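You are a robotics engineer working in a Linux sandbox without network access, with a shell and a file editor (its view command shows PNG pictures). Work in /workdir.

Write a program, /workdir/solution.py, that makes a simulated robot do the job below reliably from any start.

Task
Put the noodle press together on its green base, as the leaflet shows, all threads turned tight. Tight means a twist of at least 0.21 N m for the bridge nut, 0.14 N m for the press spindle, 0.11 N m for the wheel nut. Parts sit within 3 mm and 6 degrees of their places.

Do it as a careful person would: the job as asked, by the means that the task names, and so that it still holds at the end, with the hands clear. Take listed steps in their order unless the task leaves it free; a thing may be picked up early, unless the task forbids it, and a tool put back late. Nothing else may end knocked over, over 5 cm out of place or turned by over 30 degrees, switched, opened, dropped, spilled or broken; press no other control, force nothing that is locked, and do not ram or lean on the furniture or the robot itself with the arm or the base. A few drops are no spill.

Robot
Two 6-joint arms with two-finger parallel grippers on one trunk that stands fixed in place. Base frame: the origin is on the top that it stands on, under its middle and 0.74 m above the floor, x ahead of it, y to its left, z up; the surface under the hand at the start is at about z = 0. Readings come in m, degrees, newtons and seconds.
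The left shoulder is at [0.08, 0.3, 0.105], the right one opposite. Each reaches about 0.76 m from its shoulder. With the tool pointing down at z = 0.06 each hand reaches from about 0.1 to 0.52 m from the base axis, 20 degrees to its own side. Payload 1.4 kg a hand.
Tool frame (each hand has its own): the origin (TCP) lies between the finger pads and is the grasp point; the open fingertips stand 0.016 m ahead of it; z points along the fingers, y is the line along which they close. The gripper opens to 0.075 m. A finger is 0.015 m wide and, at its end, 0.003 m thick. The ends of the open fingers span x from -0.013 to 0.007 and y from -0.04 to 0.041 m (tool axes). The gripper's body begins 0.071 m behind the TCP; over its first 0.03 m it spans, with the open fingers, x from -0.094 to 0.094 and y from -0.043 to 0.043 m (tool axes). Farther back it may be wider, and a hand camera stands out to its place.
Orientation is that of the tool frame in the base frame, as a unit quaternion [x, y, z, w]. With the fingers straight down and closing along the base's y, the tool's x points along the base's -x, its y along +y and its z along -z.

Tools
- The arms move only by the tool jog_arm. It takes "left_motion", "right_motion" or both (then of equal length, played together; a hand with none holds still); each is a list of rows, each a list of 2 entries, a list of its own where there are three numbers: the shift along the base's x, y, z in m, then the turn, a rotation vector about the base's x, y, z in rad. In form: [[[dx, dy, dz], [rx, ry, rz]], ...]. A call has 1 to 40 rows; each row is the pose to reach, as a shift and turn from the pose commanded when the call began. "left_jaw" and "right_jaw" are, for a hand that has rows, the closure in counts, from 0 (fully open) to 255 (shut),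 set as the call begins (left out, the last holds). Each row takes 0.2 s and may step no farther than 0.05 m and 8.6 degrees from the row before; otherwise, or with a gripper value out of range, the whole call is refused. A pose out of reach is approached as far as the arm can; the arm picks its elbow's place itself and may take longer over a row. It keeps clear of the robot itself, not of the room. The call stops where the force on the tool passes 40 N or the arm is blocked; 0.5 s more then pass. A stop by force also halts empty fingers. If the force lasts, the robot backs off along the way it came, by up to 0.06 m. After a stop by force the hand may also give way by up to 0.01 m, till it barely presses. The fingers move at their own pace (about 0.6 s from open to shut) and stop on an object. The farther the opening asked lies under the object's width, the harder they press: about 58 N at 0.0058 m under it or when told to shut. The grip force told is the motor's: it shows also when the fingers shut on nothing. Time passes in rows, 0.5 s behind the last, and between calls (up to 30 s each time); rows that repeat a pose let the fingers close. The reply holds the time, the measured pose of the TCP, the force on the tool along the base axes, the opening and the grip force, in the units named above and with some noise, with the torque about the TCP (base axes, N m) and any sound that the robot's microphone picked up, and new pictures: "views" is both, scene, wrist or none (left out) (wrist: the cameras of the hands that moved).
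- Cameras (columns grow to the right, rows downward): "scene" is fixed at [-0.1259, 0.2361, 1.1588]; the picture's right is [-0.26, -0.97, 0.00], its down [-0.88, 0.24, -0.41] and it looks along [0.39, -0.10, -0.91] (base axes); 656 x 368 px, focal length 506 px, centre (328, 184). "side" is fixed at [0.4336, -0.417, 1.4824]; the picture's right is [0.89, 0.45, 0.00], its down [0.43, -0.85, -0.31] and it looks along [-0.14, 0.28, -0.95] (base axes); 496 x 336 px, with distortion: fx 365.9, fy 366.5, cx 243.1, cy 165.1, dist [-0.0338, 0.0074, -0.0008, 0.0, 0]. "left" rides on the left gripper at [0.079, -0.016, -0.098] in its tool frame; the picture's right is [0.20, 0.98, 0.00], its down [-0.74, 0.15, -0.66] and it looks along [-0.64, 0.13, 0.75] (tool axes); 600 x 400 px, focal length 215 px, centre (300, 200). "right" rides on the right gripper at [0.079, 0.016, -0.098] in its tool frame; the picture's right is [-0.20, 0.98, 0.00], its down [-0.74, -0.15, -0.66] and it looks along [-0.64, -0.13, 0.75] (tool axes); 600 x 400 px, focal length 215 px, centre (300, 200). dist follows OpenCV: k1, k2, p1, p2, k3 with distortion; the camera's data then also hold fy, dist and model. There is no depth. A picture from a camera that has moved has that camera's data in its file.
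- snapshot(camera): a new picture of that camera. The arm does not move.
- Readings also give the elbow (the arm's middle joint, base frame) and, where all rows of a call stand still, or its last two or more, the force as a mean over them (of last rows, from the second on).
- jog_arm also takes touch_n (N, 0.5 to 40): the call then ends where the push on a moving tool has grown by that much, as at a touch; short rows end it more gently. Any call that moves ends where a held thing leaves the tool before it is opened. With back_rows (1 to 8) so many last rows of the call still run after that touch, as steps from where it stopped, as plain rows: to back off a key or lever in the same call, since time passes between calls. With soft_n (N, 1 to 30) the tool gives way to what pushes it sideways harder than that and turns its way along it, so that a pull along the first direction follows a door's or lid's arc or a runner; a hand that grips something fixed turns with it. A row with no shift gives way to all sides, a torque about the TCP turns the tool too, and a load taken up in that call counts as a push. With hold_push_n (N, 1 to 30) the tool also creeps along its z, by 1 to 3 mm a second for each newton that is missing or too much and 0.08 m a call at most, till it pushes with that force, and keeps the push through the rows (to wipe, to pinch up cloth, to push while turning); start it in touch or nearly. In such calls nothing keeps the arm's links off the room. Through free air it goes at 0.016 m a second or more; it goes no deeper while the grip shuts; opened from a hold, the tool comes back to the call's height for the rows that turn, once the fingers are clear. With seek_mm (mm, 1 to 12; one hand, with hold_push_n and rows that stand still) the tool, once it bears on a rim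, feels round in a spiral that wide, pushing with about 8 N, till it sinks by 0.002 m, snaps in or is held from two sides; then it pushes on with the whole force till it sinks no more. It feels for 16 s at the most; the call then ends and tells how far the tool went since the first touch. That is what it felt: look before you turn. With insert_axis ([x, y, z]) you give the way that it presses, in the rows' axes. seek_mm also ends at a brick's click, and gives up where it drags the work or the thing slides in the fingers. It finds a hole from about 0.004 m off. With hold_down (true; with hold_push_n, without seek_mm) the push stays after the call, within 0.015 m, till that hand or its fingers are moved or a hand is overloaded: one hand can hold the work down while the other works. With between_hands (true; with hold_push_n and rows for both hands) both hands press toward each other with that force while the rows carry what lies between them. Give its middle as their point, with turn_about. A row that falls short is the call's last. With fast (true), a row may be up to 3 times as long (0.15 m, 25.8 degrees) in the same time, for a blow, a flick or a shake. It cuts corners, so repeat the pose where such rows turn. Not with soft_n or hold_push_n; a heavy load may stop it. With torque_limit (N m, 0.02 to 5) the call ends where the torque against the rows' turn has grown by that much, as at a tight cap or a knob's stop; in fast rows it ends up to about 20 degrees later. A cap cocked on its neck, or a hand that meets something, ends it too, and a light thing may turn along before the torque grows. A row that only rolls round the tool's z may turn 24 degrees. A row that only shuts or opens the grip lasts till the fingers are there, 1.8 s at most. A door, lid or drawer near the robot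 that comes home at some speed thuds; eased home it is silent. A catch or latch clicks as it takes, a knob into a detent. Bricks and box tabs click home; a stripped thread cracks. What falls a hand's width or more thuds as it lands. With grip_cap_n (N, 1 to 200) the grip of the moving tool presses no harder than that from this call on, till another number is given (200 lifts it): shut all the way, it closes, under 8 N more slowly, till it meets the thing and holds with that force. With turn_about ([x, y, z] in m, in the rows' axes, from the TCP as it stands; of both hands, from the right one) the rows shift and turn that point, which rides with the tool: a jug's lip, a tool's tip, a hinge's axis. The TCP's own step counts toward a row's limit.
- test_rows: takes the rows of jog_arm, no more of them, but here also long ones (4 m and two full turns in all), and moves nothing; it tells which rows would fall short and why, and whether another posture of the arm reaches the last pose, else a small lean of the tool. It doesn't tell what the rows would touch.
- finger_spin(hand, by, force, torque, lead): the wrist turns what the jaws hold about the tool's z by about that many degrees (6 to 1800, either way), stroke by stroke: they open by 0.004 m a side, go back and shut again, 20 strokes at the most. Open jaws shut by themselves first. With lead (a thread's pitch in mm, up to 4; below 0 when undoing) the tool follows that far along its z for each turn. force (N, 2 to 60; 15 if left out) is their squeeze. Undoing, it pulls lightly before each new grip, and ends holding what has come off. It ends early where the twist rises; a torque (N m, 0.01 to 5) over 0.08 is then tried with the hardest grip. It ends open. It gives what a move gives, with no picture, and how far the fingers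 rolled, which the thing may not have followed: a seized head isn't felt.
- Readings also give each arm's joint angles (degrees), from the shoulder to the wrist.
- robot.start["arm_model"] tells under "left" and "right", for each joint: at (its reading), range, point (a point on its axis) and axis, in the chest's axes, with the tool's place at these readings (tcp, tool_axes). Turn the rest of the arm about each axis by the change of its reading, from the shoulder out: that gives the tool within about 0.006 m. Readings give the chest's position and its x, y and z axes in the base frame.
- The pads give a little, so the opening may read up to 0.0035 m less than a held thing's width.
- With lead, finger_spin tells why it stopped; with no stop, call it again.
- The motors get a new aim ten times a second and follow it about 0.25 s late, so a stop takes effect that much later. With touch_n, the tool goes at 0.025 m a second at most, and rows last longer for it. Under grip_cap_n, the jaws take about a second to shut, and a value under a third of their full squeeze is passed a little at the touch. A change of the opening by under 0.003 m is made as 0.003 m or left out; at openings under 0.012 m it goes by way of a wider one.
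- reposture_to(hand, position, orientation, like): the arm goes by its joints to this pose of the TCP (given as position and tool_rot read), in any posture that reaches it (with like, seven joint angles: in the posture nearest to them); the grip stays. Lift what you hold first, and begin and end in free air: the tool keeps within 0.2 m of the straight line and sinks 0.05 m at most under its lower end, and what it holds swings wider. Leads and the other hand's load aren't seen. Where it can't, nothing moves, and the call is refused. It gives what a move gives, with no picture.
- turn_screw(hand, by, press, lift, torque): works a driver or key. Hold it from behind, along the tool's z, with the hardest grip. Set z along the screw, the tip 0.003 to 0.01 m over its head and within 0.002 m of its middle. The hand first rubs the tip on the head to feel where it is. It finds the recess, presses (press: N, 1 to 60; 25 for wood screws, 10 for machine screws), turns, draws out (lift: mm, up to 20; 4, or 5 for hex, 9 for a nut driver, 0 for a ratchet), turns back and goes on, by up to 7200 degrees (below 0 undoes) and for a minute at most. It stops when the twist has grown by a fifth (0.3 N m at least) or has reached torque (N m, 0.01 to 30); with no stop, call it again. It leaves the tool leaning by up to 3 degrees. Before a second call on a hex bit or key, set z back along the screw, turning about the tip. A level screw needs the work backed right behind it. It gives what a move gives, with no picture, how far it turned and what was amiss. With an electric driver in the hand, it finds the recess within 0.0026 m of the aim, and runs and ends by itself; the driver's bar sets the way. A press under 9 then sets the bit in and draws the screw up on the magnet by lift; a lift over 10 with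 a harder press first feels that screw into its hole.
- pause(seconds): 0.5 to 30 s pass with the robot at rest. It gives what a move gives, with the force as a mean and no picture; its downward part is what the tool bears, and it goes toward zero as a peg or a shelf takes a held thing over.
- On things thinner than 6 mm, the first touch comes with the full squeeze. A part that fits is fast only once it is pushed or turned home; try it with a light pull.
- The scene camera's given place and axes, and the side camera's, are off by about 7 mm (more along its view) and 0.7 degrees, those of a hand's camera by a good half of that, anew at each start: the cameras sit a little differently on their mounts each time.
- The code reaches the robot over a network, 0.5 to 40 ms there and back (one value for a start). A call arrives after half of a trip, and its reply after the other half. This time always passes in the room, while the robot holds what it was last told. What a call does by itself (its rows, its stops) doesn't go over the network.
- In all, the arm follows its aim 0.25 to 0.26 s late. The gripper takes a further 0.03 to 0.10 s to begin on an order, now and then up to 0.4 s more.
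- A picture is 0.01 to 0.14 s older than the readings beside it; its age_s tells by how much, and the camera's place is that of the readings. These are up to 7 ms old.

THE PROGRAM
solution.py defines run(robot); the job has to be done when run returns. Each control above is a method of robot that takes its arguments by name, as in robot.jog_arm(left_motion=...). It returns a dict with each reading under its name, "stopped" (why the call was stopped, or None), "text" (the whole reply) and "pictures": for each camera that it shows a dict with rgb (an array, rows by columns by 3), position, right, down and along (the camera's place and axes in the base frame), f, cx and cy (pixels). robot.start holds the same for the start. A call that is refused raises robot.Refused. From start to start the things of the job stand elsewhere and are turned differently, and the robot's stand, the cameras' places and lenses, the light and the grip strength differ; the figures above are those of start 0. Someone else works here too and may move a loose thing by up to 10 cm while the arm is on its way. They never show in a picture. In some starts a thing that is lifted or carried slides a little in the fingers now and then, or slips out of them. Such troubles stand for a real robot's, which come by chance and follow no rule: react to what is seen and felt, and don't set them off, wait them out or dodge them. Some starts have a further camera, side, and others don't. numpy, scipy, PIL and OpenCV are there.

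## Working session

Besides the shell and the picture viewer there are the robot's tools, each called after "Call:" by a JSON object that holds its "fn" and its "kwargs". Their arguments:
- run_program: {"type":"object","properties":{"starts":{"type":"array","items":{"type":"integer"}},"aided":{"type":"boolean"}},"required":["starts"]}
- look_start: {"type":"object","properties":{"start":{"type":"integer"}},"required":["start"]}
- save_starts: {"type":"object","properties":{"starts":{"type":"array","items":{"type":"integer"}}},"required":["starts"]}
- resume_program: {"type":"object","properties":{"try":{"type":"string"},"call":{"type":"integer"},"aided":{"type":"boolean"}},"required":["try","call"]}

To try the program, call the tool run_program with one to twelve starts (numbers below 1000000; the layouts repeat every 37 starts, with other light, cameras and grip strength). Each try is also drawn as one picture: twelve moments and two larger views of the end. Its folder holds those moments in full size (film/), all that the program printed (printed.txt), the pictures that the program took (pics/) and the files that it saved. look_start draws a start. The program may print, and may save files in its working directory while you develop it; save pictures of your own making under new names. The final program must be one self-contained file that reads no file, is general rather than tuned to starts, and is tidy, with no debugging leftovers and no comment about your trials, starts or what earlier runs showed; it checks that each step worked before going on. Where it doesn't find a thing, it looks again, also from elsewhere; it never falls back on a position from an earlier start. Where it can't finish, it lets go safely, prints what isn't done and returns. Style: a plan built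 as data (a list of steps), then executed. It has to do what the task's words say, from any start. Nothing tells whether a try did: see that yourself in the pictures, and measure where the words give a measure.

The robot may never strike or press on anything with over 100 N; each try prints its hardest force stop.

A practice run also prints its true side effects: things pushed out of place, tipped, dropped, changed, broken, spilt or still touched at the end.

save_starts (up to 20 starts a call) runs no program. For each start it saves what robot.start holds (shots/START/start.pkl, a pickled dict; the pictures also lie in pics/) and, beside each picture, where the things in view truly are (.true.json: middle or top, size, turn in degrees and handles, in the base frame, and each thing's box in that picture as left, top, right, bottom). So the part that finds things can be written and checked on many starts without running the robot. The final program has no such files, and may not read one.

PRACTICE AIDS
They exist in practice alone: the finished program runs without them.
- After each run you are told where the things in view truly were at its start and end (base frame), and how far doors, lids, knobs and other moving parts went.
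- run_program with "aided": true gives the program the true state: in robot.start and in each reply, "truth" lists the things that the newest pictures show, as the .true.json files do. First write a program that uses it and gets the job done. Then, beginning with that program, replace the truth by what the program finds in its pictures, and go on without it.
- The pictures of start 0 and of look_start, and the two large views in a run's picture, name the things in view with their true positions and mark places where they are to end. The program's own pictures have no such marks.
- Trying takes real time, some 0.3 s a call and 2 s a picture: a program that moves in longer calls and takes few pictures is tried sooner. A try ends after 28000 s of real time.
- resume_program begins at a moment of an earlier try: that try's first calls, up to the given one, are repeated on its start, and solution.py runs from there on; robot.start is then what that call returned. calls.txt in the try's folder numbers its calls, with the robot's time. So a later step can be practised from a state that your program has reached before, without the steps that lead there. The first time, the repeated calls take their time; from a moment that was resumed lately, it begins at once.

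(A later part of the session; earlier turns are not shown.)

```bash
cd /workdir; cat src/70_job.py
```

```text
# ---------------------------------------------------------------- the job

# A part goes to x on the base, in or on another part.  Heights (mm) are those of its foot: where it
# begins to engage and where it ends.  It goes the last millimetres (turn) only by turning, and a
# thread must then bear the torque (N m).
Step = namedtuple("Step", "kind x on entry seat turn torque", defaults=[0, 0])
PLAN = [
    Step("drip pan", 0, "base", 22, 18),
    Step("noodle sieve", 0, "drip pan", 35, 21),
    Step("short pillar", ROD_X, "base", 211, 18),
    Step("short pillar", -ROD_X, "base", 211, 18),
    Step("barrel yoke", 0, "base", 211, 73),
    Step("noodle die", 0, "barrel yoke", 89, 83),
    Step("dough barrel", 0, "noodle die", 97, 86),
    Step("wooden plunger", 0, "dough barrel", 146, 86),
    Step("thrust pad", 0, "wooden plunger", 165, 158),
    Step("tall pillar", ROD_X, "base", 211, 83),
    Step("tall pillar", -ROD_X, "base", 211, 83),
    Step("press bridge", 0, "base", 211, 183),
    Step("bridge nut", ROD_X, "base", 211, 197, 7.3, 0.21),
    Step("bridge nut", -ROD_X, "base", 211, 197, 7.3, 0.21),
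    Step("press spindle", 0, "press bridge", 207, 176, 9.5, 0.14),
    Step("hand wheel", 0, "press spindle", 247, 225, 9),
    Step("wheel nut", 0, "press spindle", 247, 237, 5.5, 0.11),
]
OUTLOOKS = np.array([[-12, -15, 87, 80, -8, -72], [-2, -22, 99, 78, -33, -99], [54, -2, 88, 77, -53, -106],
                     [89, -20, 108, 81, -64, -104], [58, -18, 94, 81, 21, 72], [1, -24, 104, 81, 42, 104]]) * DEG
ATTEMPTS = 10
SURVEY = [*OUTLOOKS[:4], PARK, *OUTLOOKS[4:], PARK]


class Job:
    def __init__(self, robot):
        self.robot, self.world = robot, World()
        self.mishaps = Trouble, robot.Refused, np.linalg.LinAlgError, cv2.error
        self.world.note(robot.start)
        self.arms = {hand: Arm(robot, self.world, hand) for hand in SIDE}
        self.views, self.wanted, self.ruled_out, self.failed_grips = [], None, [], []

    # ------------------------------------------------------------ seeing

    def rise(self, arm):
        """Lifts the tool straight up, leaning it outward as much as the wrist needs."""
        start = arm.pose
        tilts = np.arange(0, 60, 2)[:, None] * DEG * np.r_[0, 0, 0, np.sin(arm.q[0]), -np.cos(arm.q[0]), 0]
        path = [arm.q]
        for height in np.arange(0.015, 0.28 - start[2, 3], 0.015):
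            q = arm.joints(shift(z=height) @ nudged(start, tilts))
            path.append(q[np.minimum(joint_leeway(q), 3 * DEG).argmax()])
        if len(path) > 1:
            arm.follow(paced(arm.hand, np.array(path), 0.5))

    def pictures(self, *arms):
        """New views from the cameras of these arms."""
        reply = self.robot.jog_arm(views="wrist", **{arm.hand + "_motion": [[[0, 0, 0], [0, 0, 0]]] for arm in arms})
        self.world.note(reply)
        return [self.world.view(arm.hand, reply["pictures"][arm.hand]) for arm in arms]

    def overviews(self):
        return [self.world.view(camera, self.robot.snapshot(camera=camera)["pictures"][camera])
                for camera in self.robot.start["pictures"] if camera not in SIDE]

    def gather(self):
        """Adds views of the whole table to the kept ones."""
        for hand, postures in (("left", [PARK]), ("right", SURVEY), ("left", SURVEY)):
            for q in postures:
                self.arms[hand].travel(mirrored(hand, q))
                if q is not PARK:
                    self.world.kept += self.pictures(self.arms[hand])
        self.world.kept += self.overviews()

    def survey(self):
        world = self.world
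        world.kept = [world.view(camera, picture) for camera, picture in self.robot.start["pictures"].items()]
        for arm in self.arms.values():
            self.rise(arm)
        self.gather()
        map_table(world, world.kept)
        if missing(world, "base"):
            raise Trouble("the base is nowhere to be seen")
        find_leaflet(world, world.kept, world.the("base"))
        world.add("wall", backward(world.pose(world.the("base"))), spread_of(1, 1))
        for kind in STOCK:
            while missing(world, kind):
                world.lose(world.add(kind, np.eye(4), spread_of(1, 1)))
                locate(world, world.kept, world.things[-1], ANYWHERE, least_support(kind))
        self.check_headings(world.kept, world.present)
        world.kept = []

    def look(self, *arms):
        """Fits the world to new pictures from these arms; gives each seen thing's support."""
        self.views = self.pictures(*arms)
        supports = self.study(self.views)
        built = [support for thing, support in supports.items() if thing.fitted or thing.kind == "base"]
        if built and np.median(built) < 0.25 and follow_base(self.world, self.views, self.overviews()) > 0.008:
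            raise Trouble("the base has shifted")
        return supports

    def study(self, views):
        world = self.world
        for thing in world.present:
            if thing.holder:
                world.loosen(thing, spread_of([0.4, 0.1, 0.4], 0.5), np.zeros(3))
            else:
                world.loosen(thing, resting_spread(thing.kind, thing.anchor, 0.3, 0.1))
        supports, changed = world.supports(world.fit(views)), False
        for thing, support in supports.items():
            if thing.holder:
                changed |= self.follow_slide(views, thing, support)
            elif support < 0.3 and not thing.fitted and thing.kind != "base" and (paints_of(thing.kind) or thing is self.wanted):
                thing.lost = True
                changed |= locate(world, views, thing, NEARBY, least_support(thing.kind) + 0.1)
                thing.lost = False
        changed |= self.check_headings(views, [thing for thing in supports if supports[thing] > 0.3])
        return world.supports(world.fit(views)) if changed else supports

    def follow_slide(self, views, thing, support):
        """Tries whether the views show a held thing slid or tipped in the fingers."""
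        if support > (0.9 if len(views) > 1 else 0.6):
            return False
        down = -self.world.tool(thing.holder)[2, :3]
        slid = [shift(*down * drop) @ turn(1, angle * DEG) @ self.world.local(thing) for angle in (0, -10, 10) for drop in (0, 0.006)]
        return self.world.try_poses(views, thing, slid[:6 if support < 0.75 else 1], spread_of([2.5, 1, 2.5], [2, 4, 2]), support + 0.06)

    def check_headings(self, views, things):
        """Settles what outlines leave in doubt: how the spokes lie, and which end of the spindle is which."""
        world, changed = self.world, False
        for thing in things:
            if thing.kind == "hand wheel" and not thing.holder:
                align_spokes(world, views, thing)
            if thing.kind in LYING and not (thing.holder or thing.fitted):
                pose = world.pose(thing)
                if min(length((world.camera_at(view)[0] - pose)[:3, 3]) for view in views) < 0.25 or len(views) > 2:
                    poses = [pose, end_for_end(thing.kind, pose)]
                    changed = world.try_poses(views, thing, poses, resting_spread(thing.kind, pose, 2, 4), 0.3)
        return changed

    def find_on_base(self, step, thing):
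        """Looks from two sides whether a lost thing is in its place, or stuck on the way there."""
        world, seat = self.world, self.seat_pose(step)
        for arm in sorted(self.arms.values(), key=lambda arm: length((arm.pose - seat)[:3, 3])):
            arm.travel(viewpoint(world, arm.space(), middle_of(thing.kind, seat), 0.22, 40 * DEG))
        self.look(*self.arms.values())
        poses = list(seat @ shift(z=np.linspace(step.turn, step.entry - step.seat, 3) * MM))
        for piece in SHAPES[thing.kind]:
            if piece.colour == "hole":
                poses += list(poses[0] @ shift(piece.x) @ turn(2, np.array([8, -8, 16, -16]) * DEG) @ shift(-piece.x))
        if world.try_poses(self.views, thing, [seat, *poses], spread_of(4, 4), 0.6):
            thing.lost = False
            thing.fitted = self.sits(thing, seat, step.turn * MM * bool(step.torque))

    def sits(self, thing, seat, leeway=0.0):
        """Whether the thing is seen on its seat, or up to so far above it."""
        pose = inverse(seat) @ self.world.pose(thing)
        off = pose[:3, 3] - np.clip(pose[2, 3], 0, leeway) * UP
        return not thing.lost and length(off) < 0.0035 and pose[2, 2] > np.cos(6 * DEG)

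    def find(self, thing):
        """Seeks a lost thing: from over its last place with either hand, then all over the table."""
        world = self.world
        last = middle_of(thing.kind, world.pose(thing)) * [1, 1, 0]
        try:
            for arm in sorted(self.arms.values(), key=lambda arm: length(arm_root(arm.hand) - last)):
                self.park(self.arms[OTHER[arm.hand]])
                arm.travel(viewpoint(world, arm.space(), last, 0.32, 65 * DEG))
                self.look(arm)
                world.kept += self.views
                if locate(world, world.kept, thing, NEARBY, least_support(thing.kind) + 0.1, True, self.ruled_out):
                    return
            self.gather()
            world.fit(world.kept[2:])
            if not locate(world, world.kept, thing, ANYWHERE, least_support(thing.kind), True, self.ruled_out):
                self.ruled_out = []
                raise Trouble("it is nowhere to be seen")
        finally:
            world.kept = []

    # ------------------------------------------------------------ taking and setting down

    def park(self, arm):
        if joint_travel(arm.q - mirrored(arm.hand, PARK)) > 0.03:
            arm.travel(mirrored(arm.hand, PARK))

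    def allowed(self, hand, pose):
        """Whether a grip is worth trying: it hasn't failed, and the robot's own guard lets the tool there."""
        arm = self.arms[hand]
        if any(length(step_between(pose, failed) / spread_of(15, 20)) < 1 for failed in self.failed_grips):
            return False
        if min(length(pose[:2, 3] - arm_root(side)[:2]) for side in SIDE) > 0.27 and pose[0, 3] > 0.2:
            return True
        self.park(self.arms[OTHER[hand]])
        rows = step_between(tool_pose(hand, arm.aim), tool_pose(hand, np.linspace(arm.aim, arm.joints(shift(z=-0.004) @ pose), 40)))
        return not re.search(r"40 \(row", self.robot.test_rows(**{hand + "_motion": rows.reshape(-1, 2, 3).tolist()})["text"])

    def approach(self, thing, transfer):
        """Puts the open fingers round the thing, checking on the way that it is there; tells whether they got there."""
        world, arm, hold = self.world, self.arms[transfer.hand], transfer.hold

        def above(height):
            pose = world.pose(thing) @ transfer.spin @ hold.pose
            return pose @ shift(z=-height) if transfer.towed else shift(z=height) @ pose

        planned, clear, arm.hold = above(0), above(hover(thing.kind)), hold
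        self.park(self.arms[OTHER[arm.hand]])
        arm.stay(opening=hold.opening)
        arm.travel(arm.joints(clear))
        for height in (0.015, 0.0):
            if self.look(arm).get(thing, 0) < 0.3:
                self.ruled_out.append(middle_of(thing.kind, world.pose(thing)))
                world.lose(thing)
            if thing.lost or length(step_between(planned, above(0)) / spread_of(12, 12)) > 1:
                arm.glide(clear)
                raise Trouble("it isn't where it was")
            arm.glide(above(height))
        return arm.settle(above(0), 1.2 * MM) < 0.004

    def pick(self, thing, transfer):
        world, arm, hold = self.world, self.arms[transfer.hand], transfer.hold
        reached = self.approach(thing, transfer)
        if reached:
            arm.stay(opening=0, grip_cap_n=200)
        taken_at, lift = arm.pose, shift(z=lift_for(world, thing))
        if reached and max(hold.width - 0.005, 0.3 * hold.width) < arm.opening < hold.width + 0.003:
            world.hand_over(thing, arm.hand, spread_of(0.1, 0.1))
            world.loosen(thing, spread_of([0.4, 3, 0.4], [2, 0.7, 2]), np.zeros(3))
            world.pinch(thing, carry(transfer.spin, hold.pinched))
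            arm.held = thing
            arm.glide(lift @ taken_at, 0.4)
            if (arm.pose - lift @ taken_at)[2, 3] > -0.025:
                self.look(arm)
                return
        self.failed_grips.append(taken_at)
        arm.release()
        arm.glide(lift @ taken_at)
        self.look(arm)
        raise Trouble("the fingers didn't get it")

    def tow(self, thing, transfer):
        """Drags the thing over the table, and looks where it has got to."""
        world, arm = self.world, self.arms[transfer.hand]
        way = shift(*(transfer.goal - world.pose(thing))[:2, 3])
        self.approach(thing, transfer)
        arm.stay(opening=0, grip_cap_n=30)
        arm.glide(way @ arm.pose, 0.25, push=0 if transfer.hold.width else 3, pressing=True)
        arm.release()
        arm.glide(arm.pose @ shift(z=-hover(thing.kind)))
        world.put(thing, transfer.goal, spread_of(1, 1))
        world.lose(thing)

    def watch(self, berth, elevation):
        """Sends the other hand to where its camera sees the berth's entry from the side."""
        world, arm, watcher = self.world, berth.arm, self.arms[OTHER[berth.arm.hand]]
        space, mouth = Space(world, watcher.hand, watcher.opening, other_q=berth.postures()), berth.seat()[:3, 3] + berth.entry * UP
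        across = mouth - (arm.pose @ world.mount(arm.hand))[:3, 3]
        watcher.travel(viewpoint(world, space, mouth, 0.18, elevation, across))

    def bring(self, berth, elevation=20 * DEG):
        """Carries the held thing to just over its entry, and lines it up under both cameras."""
        arm = berth.arm
        self.park(self.arms[OTHER[arm.hand]])
        arm.travel(arm.joints(berth.tool(berth.entry + 0.022)))
        self.watch(berth, elevation)
        for height in (0.01, 0.004):
            self.look(*self.arms.values())
            arm.glide(berth.tool(berth.entry + height))
        arm.settle(berth.tool(berth.entry + 0.003), 0.9 * MM)

    def let_go(self, berth, height=0.0, on=None):
        """Leaves the thing at this height over its seat; tells whether both cameras then show it there."""
        world, arm, thing = self.world, berth.arm, berth.thing
        left_at, seat = world.pose(thing), shift(z=height) @ berth.seat()
        aside = np.clip((left_at - seat)[:2, 3], -MM, MM) if on else (left_at - seat)[:2, 3]
        arm.release()
        world.put(thing, shift(*aside) @ seat @ turn(2, yaw_of(inverse(seat) @ left_at)),
                  spread_of([1, 1, 0.5], [0.3, 0.3, 1]) if on else resting_spread(thing.kind, seat, 2, 2), on)
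        arm.glide(shift(z=0.02) @ arm.pose, 0.4)
        views = self.pictures(*self.arms.values())
        support = self.study(views).get(thing, 1)
        if support < 0.6 and not world.try_poses(views, thing, [left_at], spread_of(3, 4), max(support + 0.2, 0.55)) and support < 0.25:
            world.lose(thing)
        arm.glide(shift(z=berth.entry - height + 0.008) @ arm.pose, 0.6)
        return self.sits(thing, shift(z=height) @ berth.seat())

    def set_down(self, arm, spot=None):
        """Puts the held thing on the table."""
        if spot is None:
            spot = Chooser(self.world, arm.held).spot_for(arm.hand, arm.hold)
        berth = Berth(arm, arm.held, spot.copy, 0.0, False)
        self.bring(berth, 30 * DEG)
        berth.sink(0, 0.5 * MM)
        self.let_go(berth)

    def lower(self, arm):
        """Puts the held thing straight down on whatever is under it."""
        start = arm.pose
        for _ in range(40):
            arm.nudge(np.r_[-0.01 * UP, 0, 0, 0])
            if arm.read("force")[2] > 5.5:
                break
        arm.release()
        arm.glide(start)

    # ------------------------------------------------------------ the steps

    def seat_pose(self, step):
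        """A part's place: as near to its place on the base as the part that takes it allows."""
        seat = self.world.pose(self.world.the("base")) @ shift(step.x * MM, 0, step.seat * MM)
        below = self.world.pose(self.world.the(step.on))
        aside = (below @ shift(step.x * MM, 0, step.entry * MM - below[2, 3]) - seat)[:2, 3]
        return shift(*unit(aside) * max(length(aside) - 0.5 * MM, 0)) @ seat

    def take(self, step, thing):
        """Gets the thing into a hand, held so that it can go to its place."""
        for _ in range(6):
            if thing.lost:
                self.find(thing)
            rise = (step.entry - step.seat) * MM + 0.025
            transfer = Chooser(self.world, thing).choose(self.seat_pose(step), rise, step.turn > 0, self.allowed)
            if transfer.towed:
                self.tow(thing, transfer)
                continue
            self.pick(thing, transfer)
            if transfer.goal is None:
                return
            self.set_down(self.arms[thing.holder], transfer.goal)
        raise Trouble("no grip suits its place")

    def fit(self, step, thing, attempt):
        """Puts the held thing in its place, or into the start of its thread."""
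        arm = self.arms[thing.holder]
        berth = Berth(arm, thing, partial(self.seat_pose, step), (step.entry - step.seat) * MM, step.turn > 0)
        self.bring(berth, (20, 40, 10)[attempt % 3] * DEG)
        height, look = step.turn * MM if step.torque else 0.0, partial(self.look, *self.arms.values())
        try:
            berth.insert(step.turn * MM, look)
            if step.turn and not step.torque:
                berth.key()
            look()
            if berth.heights.max() > height + 0.0035 or length(berth.offset[:2]) > 0.005:
                raise Trouble("it doesn't go in")
            if step.torque:
                berth.start_thread()
        except Trouble:
            if berth.withdraw() or not arm.held:
                raise
        thing.fitted = True
        thing.fitted = self.let_go(berth, height, self.world.the("base"))
        if not thing.fitted:
            raise Trouble("it doesn't sit in its place")

    def screw(self, step, thing):
        """Turns a thing that has caught its thread down till it is tight."""
        world, chooser = self.world, Chooser(self.world, thing)
        hand, hold = chooser.options[chooser.rate_goal(self.seat_pose(step), 0.035, True).argmax()]
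        arm, seat = self.arms[hand], partial(self.seat_pose, step)
        arm.hold, height = hold, np.clip((world.pose(thing) - seat())[2, 3], MM, step.turn * MM)
        berth = Berth(arm, thing, seat, 0.012, True)
        self.park(self.arms[OTHER[hand]])
        arm.stay(opening=hold.opening)
        arm.travel(arm.joints(berth.tool(height + 0.025)))
        self.watch(berth, 20 * DEG)
        self.look(*self.arms.values())
        arm.glide(berth.tool(height))
        arm.settle(berth.tool(height), 1.2 * MM)
        world.loosen(thing, spread_of([0, 0, step.turn / 2], 0))
        try:
            berth.tighten(height, step.torque)
        except Trouble:
            arm.release()
            arm.glide(shift(z=0.025) @ arm.pose)
            self.look(*self.arms.values())
            raise
        world.put(thing, seat(), spread_of(1, 1))
        if not self.let_go(berth, 0.0, world.the("base")):
            raise Trouble("it is tight short of its place")

    def do(self, step):
        """Carries a step out; after a mishap it goes on from whatever state that left."""
        spare = [thing for thing in self.world.things if thing.kind == step.kind and not thing.fitted]
        thing = min(spare, key=lambda thing: (thing.lost, length((self.world.pose(thing) - self.seat_pose(step))[:2, 3])))
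        self.wanted, self.ruled_out, self.failed_grips, regrip = thing, [], [], False
        for attempt in range(ATTEMPTS):
            held_before = bool(thing.holder)
            try:
                if thing.holder and regrip:
                    self.set_down(self.arms[thing.holder])
                if thing.lost and length((self.world.pose(thing) - self.seat_pose(step))[:2, 3]) < 0.08:
                    self.find_on_base(step, thing)
                if not (thing.fitted or thing.holder):
                    self.take(step, thing)
                if not thing.fitted:
                    self.fit(step, thing, attempt)
                if step.torque:
                    self.screw(step, thing)
                return
            except self.mishaps as trouble:
                print(f"{step.kind}: {trouble}")
                regrip = isinstance(trouble, BadGrip) or (held_before and not regrip)
        raise Trouble(f"the {step.kind} could not be fitted")

    def leave(self):
        """Sets down what is still held, and clears the hands off the work."""
        for arm in sorted(self.arms.values(), key=lambda arm: not arm.held):
            for put_away in (self.set_down, self.set_down, self.lower):
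                with suppress(*self.mishaps):
                    if arm.held:
                        put_away(arm)
            with suppress(*self.mishaps):
                self.park(arm)


def run(robot):
    job, steps = Job(robot), list(PLAN)
    try:
        job.survey()
        while steps:
            job.do(steps[0])
            steps.pop(0)
    except job.mishaps as trouble:
        print(f"Stopped: {trouble}.  Not done: {', '.join(step.kind for step in steps)}.")
    job.leave()
```

```bash
cd /workdir; cat src/65_berth.py src/60_plan.py
```

```text
# ---------------------------------------------------------------- seating and screwing

class Berth:
    """An arm's work on a thing at its seat, which is entered from some height above it."""

    def __init__(self, arm, thing, seat, entry, turning):
        self.world, self.arm, self.thing, self.seat, self.entry = arm.world, arm, thing, seat, entry
        self.holes = np.array([(piece.x, 0, 0) for piece in SHAPES[thing.kind] if piece.colour == "hole"] or [(0, 0, 0)])
        self.yaw = self.stroke = 0.0
        yaws = yaw_of(symmetries(None, 72) if turning else symmetries(thing.kind))
        rates = comfort(Space(self.world, arm.hand, arm.hold.opening, None, [thing], mirrored(OTHER[arm.hand], PARK)),
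                        self.tool(0, yaws), entry + 0.022)
        if rates.max() < 0:
            raise BadGrip("it can't be set down as it is held")
        self.yaw, free = yaws[rates.argmax()], np.roll(rates > 0, -rates.argmax())
        if turning:
            ahead, behind = free.argmin() - 1, free[::-1].argmin()
            self.yaw, self.stroke = self.yaw + ahead * 5 * DEG, min(ahead + behind, 27) * 5 * DEG

    @property
    def grip(self):
        """The tool's pose in the thing's frame."""
        return inverse(self.world.local(self.thing)) if self.thing.holder else self.arm.hold.pose

    def tool(self, height, yaw=0.0):
        """The tool's pose that has the thing at this height over its seat."""
        return shift(z=height) @ self.seat() @ turn(2, self.yaw + yaw) @ self.grip

    @property
    def offset(self):
        return (self.arm.pose @ inverse(self.grip) - self.seat())[:3, 3]

    @property
    def heights(self):
        """How high over the seat the thing's holes are, or its middle."""
        return carry(inverse(self.seat()) @ self.arm.pose @ inverse(self.grip), self.holes) @ self.seat()[2, :3]

    @property
    def swung(self):
        return yaw_of(self.arm.pose @ inverse(self.tool(0)))

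    def postures(self):
        """Postures that span the arm's work here."""
        heights, yaws = np.meshgrid(np.linspace(0, self.entry + 0.03, 4), np.linspace(0, -self.stroke, int(3 * self.stroke) + 1))
        return self.arm.joints(self.tool(heights.ravel(), yaws.ravel()))

    def shove(self, up):
        """Moves the thing up or down and toward the seat's axis; one with two holes is also straightened."""
        askew = step_between(self.arm.pose, self.tool(0))[3:] * (len(self.holes) > 1)
        self.arm.nudge(np.r_[-0.7 * self.offset[:2], up, 0.6 * askew])

    def sink(self, height, within):
        """Lowers the thing toward a height, gently; tells whether it got there."""
        for _ in range(int(max(self.offset[2] - height, 0) / 0.04) + 4):
            way = self.offset[2] - height
            if way < within:
                return True
            self.shove(-min(way - 0.005, 0.04) if way > 0.016 else -way - 0.5 * MM)
            if self.arm.read("force")[2] > (5.5 if len(self.holes) == 1 else 2.5):
                break
        return self.offset[2] < height + within

    def feel(self):
        """Feels for the way in: round in a spiral, or by swaying the thing about the lower of its holes."""
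        arm, beat = self.arm, np.linspace(0, 2 * np.pi, 25)[1:]
        if len(self.holes) == 1:
            arm.stay(hold_push_n=6, seek_mm=5, insert_axis=[0, 0, -1], pressing=False)
            arm.ease_off()
        else:
            pivot = self.world.pose(self.thing) @ shift(*self.holes[self.heights.argmin()])
            sway = pivot @ shift(0.003 * np.sin(3 * beat)) @ turn(2, 2.5 * DEG * np.sin(beat)) @ inverse(pivot)
            arm.follow(arm.joints(sway @ arm.aimed_pose), pressing=True)

    def insert(self, height, look):
        """Lowers the thing through the entry to a height, feeling for the way in where it is held up."""
        for goal, within in ((max(self.entry - 0.008, height), 0.002), (height, 0.001)):
            for tries_left in range(len(self.holes), -1, -1):
                if not self.sink(goal, within) or (len(self.holes) > 1 and goal > height):
                    look()
                if self.heights.max() < goal + (0.0045 if goal > height else 0.0035):
                    break
                if not tries_left:
                    raise Trouble("it doesn't go in")
                self.feel()

    def withdraw(self):
        """Lifts the thing off again; tells whether it came free."""
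        for _ in range(24):
            if self.heights.min() > self.entry + 0.006:
                return True
            self.shove(0.014)
            if self.arm.read("force")[2] < -9:
                break
        return False

    def swing(self, start, end, height, speed, push=0.0, **options):
        """Swings the tool about the seat's axis, once the jaws have done as told; tells whether it got round."""
        arm = self.arm
        q = paced(arm.hand, arm.joints(self.tool(height, np.linspace(start, end, 40))), speed)
        return arm.follow(np.vstack([arm.aim, q + arm.strain(q, push)]), **options)

    def key(self):
        """Turns the thing on the end of a hexagon till it drops over it."""
        for yaw in np.arange(4 * DEG, min(self.stroke, 80 * DEG), 4 * DEG):
            if self.offset[2] < 0.004:
                break
            self.arm.follow(self.arm.joints(self.tool(self.offset[2], -yaw))[None], push=3, pressing=True)
        self.sink(0, 0.001)

    def start_thread(self):
        """Turns the thing into its thread, and tries with a light pull that it has caught."""
        height = self.offset[2]
        self.swing(0, -self.stroke, height, 0.7, push=3, pressing=True)
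        self.arm.follow(self.arm.q[None], push=-3, pressing=True)
        if self.offset[2] > height + 0.004:
            raise Trouble("the thread has not caught")

    def tighten(self, height, torque):
        """Turns the thing stroke by stroke till it bears more than the torque.

        The fingers' squeeze limits the torque.  As they would slip off in a long stroke, the
        strokes are short once the thread resists.
        """
        arm, idle, twists, turned = self.arm, [0.04], [], 0.0
        angle, squeeze = self.stroke, 30.0
        while len(twists) < 14 and turned < 20 * np.pi:
            limit = {"torque_limit": 0.05 + 0.5 * torque} if angle == self.stroke else {}
            whole = self.swing(0, -angle, height, 0.8, pressing=True, opening=0, grip_cap_n=min(squeeze, 200), **limit)
            if abs(arm.opening - arm.hold.width) > 0.004:
                raise Trouble("the fingers slipped off it")
            twist = (arm.read("torque")[2] - np.median(idle)) * whole
            if whole and twist < 0.06:
                idle.append(arm.read("torque")[2])
                angle = self.stroke
            else:
                twists.append(twist)
                angle, squeeze = 20 * DEG, squeeze * (1.25 if twist < torque + 0.12 and not limit else 1)
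            turned -= self.swung
            if sum(twist > torque + 0.05 for twist in twists) >= 2 and len(twists) >= 4:
                return turned
            height = max(height + self.swung / (2 * np.pi) * MM, 1.5 * MM)
            self.swing(self.swung, 0, height, 1.0, opening=arm.hold.width + 0.012)
            arm.settle(self.tool(height), 1.8 * MM, 2)
        if max(twists, default=0) < torque + 0.03:
            raise Trouble("it doesn't get tight")
        return turned


# ---------------------------------------------------------------- choosing hand and grip

Hold = namedtuple("Hold", "pose width opening merit pinched")
Transfer = namedtuple("Transfer", "hand hold spin goal towed", defaults=[False])


def holds(width, opening, low, tilts, radius=0.0, azimuths=(0,), merit=0.0, flat=False):
    """Ways to hold a thing (mm, degrees), with the best tilt first.

    The fingertips reach down to low.  They close on the thing's axis, or on a wall at that radius.
    """
    found = []
    for (rank, tilt), azimuth, side in product(enumerate(tilts), azimuths, (1, -1) if radius else (1,)):
        tool = turn(1, np.pi - tilt * DEG) @ shift(z=-6 * MM)
        depth = -carry(tool, FINGER[2:5] * MM)[:, 2].min()
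        middle = turn(2, azimuth * DEG) @ shift(0, side * radius * MM, low * MM + depth)
        pinched = carry(middle, np.array([(0, 0, 1), (0, 0, -1), (1, 0, 0), (-1, 0, 0)][:4 if flat or radius else 2]) * 8 * MM)
        found.append(Hold(middle @ tool, width * MM, opening * MM, merit - 0.08 * rank, pinched))
    return found


def hooks(x, y, z, tilts, azimuths, rolls):
    """Ways to put the lowest point of the shut fingertips on a point of a thing (mm, degrees)."""
    return [Hold(shift(x * MM, y * MM, z * MM) @ turn(2, azimuth * DEG) @ turn(1, np.pi - tilt * DEG) @ turn(2, roll * DEG)
                 @ shift(-7 * MM * np.cos(roll * DEG), 0, -13.5 * MM), 0.0, 0.0, 0.0, None)
            for tilt, azimuth, roll in product(tilts, azimuths, rolls)]


HOLDS = {
    "drip pan": holds(2.4, 18, 6, (15, 0, 30, -15, 45), radius=50.4),
    "noodle sieve": holds(2.6, 18, 15, (15, 0, 30, -15, 45), radius=46),
    "short pillar": holds(23, 40, 34, (61, 58, 64, 40, 20, 0, -20)),
    "tall pillar": holds(23, 40, 48, (45, 55, 35, 65, 20, 0, -20)),
    "barrel yoke": holds(67, 75, 2.5, (30, 40, 20, 0, -20), azimuths=(42, -42, 0)),
    "noodle die": holds(54.6, 68, 6.5, (15, 30, 0, 45, -20)),
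    "dough barrel": holds(53, 72, 28, (30, 45, 15, 0, 55, -20)),
    "wooden plunger": holds(40, 58, 63, (35, 45, 25, 60, 10, -10)),
    "thrust pad": holds(19.4, 34, 9.5, (30, 40, 20, 50, 0, -20)),
    "press bridge": holds(30, 48, 3, (30, 40, 20, 0, -20), flat=True)
    + holds(26, 44, 16, (30, 40, 50, 20, 0), azimuths=(30, 60, 90, -30, -60), merit=-0.4),
    "bridge nut": holds(28, 44, 4, (42, 35, 46, 25, 0, -20)),
    "press spindle": holds(26, 42, 31, (65, 55, 75, 45, 90, 35, 105, -60, -45, -75, -90, 120, 132)),
    "hand wheel": holds(9.5, 22, 2.5, (35, 42, 25, 0, -20), radius=40.7),
    "wheel nut": holds(24, 40, 3, (42, 35, 46, 25, 0, -20)),
}
# Ways to drag a thing nearer that is out of reach of the holds: by a hole, by the rim, or gripped at a slant.
TOWS = {
    "barrel yoke": hooks(-ROD_X, 0, 7, (40, 44), range(-90, 91, 15), [0]),
    "press bridge": hooks(-ROD_X, 0, 11, (40, 44), range(-90, 91, 15), [0]),
    "hand wheel": hooks(-21, -12, 7, (46, 52, 58), (10, 20, 30, 40, 50), (90, -90)),
    "press spindle": [hold._replace(pose=shift(z=0.039) @ turn(0, slant * DEG) @ shift(z=-0.039) @ hold.pose)
                      for hold in holds(26, 60, 31, (125, -55, 132, -48)) for slant in (25, -25, 42, -42)],
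}
FOLDS = {"barrel yoke": 2, "press bridge": 2, "hand wheel": 6}
LYING = {"press spindle"}
PARK = np.array([50, -25, 92, 70, 0, 0]) * DEG


def mirrored(hand, q):
    """A posture given for the left arm, for either arm."""
    return q * [SIDE[hand], 1, 1, 1, SIDE[hand], SIDE[hand]]


def hover(kind):
    """How far over its grip a hand is clear of a thing's top."""
    return max(0.05, 0.8 * height_of(kind))


def lift_for(world, thing):
    """How far a thing must go straight up to be free, also of a rod that it sits on."""
    pose = inverse(world.pose(world.the("base"))) @ world.pose(thing)
    rods = carry(inverse(pose), np.array([(x * MM, 0, pose[2, 3] + 0.005) for x in (ROD_X, -ROD_X)]))
    on_rod = piece_distance(SHAPES[thing.kind][0], rods).min() < 0.006
    return max(hover(thing.kind), on_rod * (0.225 - pose[2, 3]))


def symmetries(kind, steps=36):
    count = FOLDS.get(kind, steps)
    return turn(2, np.arange(count) * 2 * np.pi / count)


def column_ease(space, tools, rise):
    """How easily the tool takes each pose and moves straight up from it."""
    heights = np.linspace(0, rise, int(rise / 0.04) + 2)
    ease = np.where(np.abs(tools[..., 2, 1]) < 0.15, 1.0, 0.0)
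    for height in np.roll(heights, 1):
        ease[ease > 0] = np.minimum(ease[ease > 0], space.ease(shift(z=height) @ tools[ease > 0]))
    return ease


def comfort(space, tools, rise):
    """Like column_ease, with a liking for much room and a straight wrist."""
    ease = column_ease(space, tools, rise)
    q = space.joints(shift(z=0.02) @ tools[ease > 0])
    balls = place_balls(shift(*-arm_root(space.hand)[:2]) @ tools[ease > 0], HAND_HULL)
    from_foot = (piece_distance(SHAPES["foot plate"][0], balls) - balls[..., 3]).min(-1)
    ease[ease > 0] += 0.7 + ramp(from_foot, -0.05, 0.04) + 10 * space.room(q) - 0.25 * q[:, 4] ** 2 - 0.05 * q[:, 5] ** 2
    return np.where(ease > 0, ease, -np.inf)


class Chooser:
    """Works out who takes a thing how, and whether it must be set down on the way."""

    def __init__(self, world, thing):
        self.world, self.thing = world, thing
        self.options, self.tows = (list(product(SIDE, table.get(thing.kind, []))) for table in (HOLDS, TOWS))
        self.spaces = {(hand, opening): Space(world, hand, opening, None, [thing], mirrored(OTHER[hand], PARK))
                       for hand, opening in {(hand, hold.opening) for hand, hold in self.options + self.tows}}
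        self.spots, self.room = self.free_spots()
        self.at_spots = lru_cache(None)(
            lambda i: self.rate(self.options[i], self.spots, hover(thing.kind), symmetries(thing.kind, 12)).max(1))

    def rate(self, option, poses, rise, spins=None):
        """The comfort of a hand and hold, for poses of the thing and each of its symmetries."""
        hand, hold = option
        tools = poses[..., None, :, :] @ (symmetries(self.thing.kind) if spins is None else spins) @ hold.pose
        return comfort(self.spaces[hand, hold.opening], tools, rise) + hold.merit / 2

    def free_spots(self):
        """Poses on the table with room round them, and how much."""
        kind = self.thing.kind
        yaws = np.arange(0, 360 / FOLDS.get(kind, 1), 30) if kind in FOLDS or kind in LYING else [0]
        x, y, yaw = np.array(list(product(np.arange(0.14, 0.56, 0.04), np.arange(-0.56, 0.57, 0.04), yaws))).T
        spots = shift(x, y) @ turn(2, yaw * DEG) @ attitudes(kind)[int(kind in LYING)]
        room = self.room_at(spots)
        on_table = (np.abs((inverse(self.world.pose(self.world.the("base"))) @ spots)[:, :2, 3]) < [0.55, 0.33]).all(1)
        return spots[on_table & (room > 0.014)], np.minimum(room[on_table & (room > 0.014)], 0.03)

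    def room_at(self, poses):
        """How far the thing would be from all others at each pose."""
        points, obstacles = carry(poses, body_balls(self.thing.kind)[::2, :3]), next(iter(self.spaces.values())).obstacles
        return np.min([piece_distance(piece, carry(into, points)).min(-1) for pieces, into in obstacles for piece in pieces], 0)

    def choose(self, goal, rise, turning, allowed):
        """The next transfer: to the goal (then its own goal is None), or to a spot on the table."""
        now, spins = self.world.pose(self.thing), symmetries(self.thing.kind)
        takes = np.array([self.rate(option, now, lift_for(self.world, self.thing)) for option in self.options])
        put = self.rate_goal(goal, rise, turning)
        while takes.max() > 0 and put.max() > 0:
            take = takes.max(1)
            best, spot = (take + put).argmax(), None
            if min(take[best], put[best]) < 1.5:
                first = self.by_spots(take)
                total = np.max(list(first.values()), 0) + np.max(list(self.by_spots(put).values()), 0) + 30 * self.room
                if total.max(initial=-np.inf) > 2 * (take[best] + put[best]) + 1.5:
                    best, spot = max(first, key=lambda i: first[i][total.argmax()]), self.spots[total.argmax()]
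                elif take[best] + put[best] < 0:
                    raise Trouble("there is no spot to change the grip at")
            (hand, hold), spin = self.options[best], takes[best].argmax()
            if allowed(hand, now @ spins[spin] @ hold.pose):
                return Transfer(hand, hold, spins[spin], spot)
            takes[best, spin] = -np.inf
        if put.max() < 0:
            raise Trouble("neither hand can reach its place")
        return self.tow(now, spins)

    def tow(self, now, spins):
        """A transfer that drags the thing toward an arm, as far as the way is clear."""
        backed = shift(z=np.array([[0], [-hover(self.thing.kind)]]))
        rates = np.array([self.spaces[hand, hold.opening].ease(now @ spins @ hold.pose @ backed).min(0) for hand, hold in self.tows])
        if rates.max(initial=0) <= 0:
            raise Trouble("neither hand can take it")
        best, spin = np.unravel_index(rates.argmax(), rates.shape)
        hand, hold = self.tows[best]
        inward, aside = arm_root(hand) - now[:3, 3], np.arange(-60, 61, 15)[:, None] * DEG
        heading, way = np.arctan2(inward[1], inward[0]) + aside, np.arange(0, 0.125, 0.01)
        poses = shift(way * np.cos(heading), way * np.sin(heading)) @ now
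        clear = ((self.room_at(poses) > min(self.room_at(now) - MM, 0.016))
                 & (self.spaces[hand, hold.opening].ease(poses @ spins[spin] @ hold.pose) > 0))
        gain = np.cumprod(clear, 1) * way * np.cos(aside)
        return Transfer(hand, hold, spins[spin], poses.reshape(-1, 4, 4)[gain.argmax()], True)

    def rate_goal(self, goal, rise, turning):
        """How well each option suits a goal, at which the thing may have to be turned."""
        rates = np.array([self.rate(option, goal, rise, symmetries(None) if turning else None) for option in self.options])
        strokes = (rates > 0).sum(1) * 10
        return rates.max(1) + (np.where(strokes >= 70, (strokes - 110) / 60, -np.inf) if turning else 0)

    def by_spots(self, rates):
        """For the three best options of each hand, how good each spot is as the other end of a transfer."""
        ranked = [i for i in np.argsort(-rates) if rates[i] > 0]
        return {i: np.minimum(self.at_spots(i), rates[i] + 0.5) + rates[i]
                for hand in SIDE for i in [i for i in ranked if self.options[i][0] == hand][:3]}

    def spot_for(self, hand, hold):
        """A spot at which to set the thing down as it is held now; near the middle, either hand can take it again."""
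        held = hand, hold._replace(pose=inverse(self.world.local(self.thing)))
        merit = self.rate(held, self.spots, hover(self.thing.kind), symmetries(self.thing.kind, 12)).max(1)
        merit += 30 * self.room - 2 * length(self.spots[:, :2, 3] - [0.3, 0])
        if merit.max(initial=-np.inf) == -np.inf:
            raise Trouble("there is no spot to set it down at")
        return self.spots[merit.argmax()]


@lru_cache(None)
def stock_postures():
    low, high = np.array([[-100, -60, 35, -30, -72, -110], [130, 50, 150, 82, 72, 110]]) * DEG
    return np.random.default_rng(0).uniform(low, high, (30000, 6))


def viewpoint(world, space, point, distance, elevation, across=None):
    """A posture from which a hand's camera sees the point well, if possible across a direction."""
    q = mirrored(space.hand, stock_postures())
    cameras = tool_pose(space.hand, q + space.error[:6]) @ world.mount(space.hand)
    seen, back = carry(inverse(cameras), point[None])[:, 0], cameras[:, :3, 3] - point
    merit = -10 * np.abs(length(back) - distance) - 2.5 * np.abs(np.arcsin(unit(back)[:, 2]) - elevation)
    merit -= 0.6 * joint_travel(q - world.stances[space.hand].q)
    if across is not None:
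        merit += 2.5 * np.abs(np.cross(unit(back * [1, 1, 0]), unit(across * [1, 1, 0]))[:, 2])
    framed = (np.abs(seen[:, 0]) < 0.85 * seen[:, 2]) & (np.abs(seen[:, 1] + 0.5 * seen[:, 2]) < 0.2 * seen[:, 2])
    ranked = np.flatnonzero(framed)[np.argsort(-merit[framed])]
    ranked = ranked[space.room(q[ranked]) > 0.03][:60]
    if not len(ranked):
        raise Trouble("there is no place to look from")
    targets = point + np.array(list(product((-0.012, 0.012), (-0.012, 0.012), (0, 0.02))))
    for i in ranked:
        eye = cameras[i, :3, 3]
        hidden = balls_hide(space.robot, eye, targets + 0.06 * unit(back[i]))
        for pieces, into in space.obstacles:
            local = carry(into, np.vstack([eye, targets + 0.04 * unit(back[i])]))
            hidden |= np.any([piece_entry(piece, local[0], local[1:]) < 1 for piece in pieces], 0)
        merit[i] -= 4 * hidden.mean()
    return q[ranked[merit[ranked].argmax()]]
```

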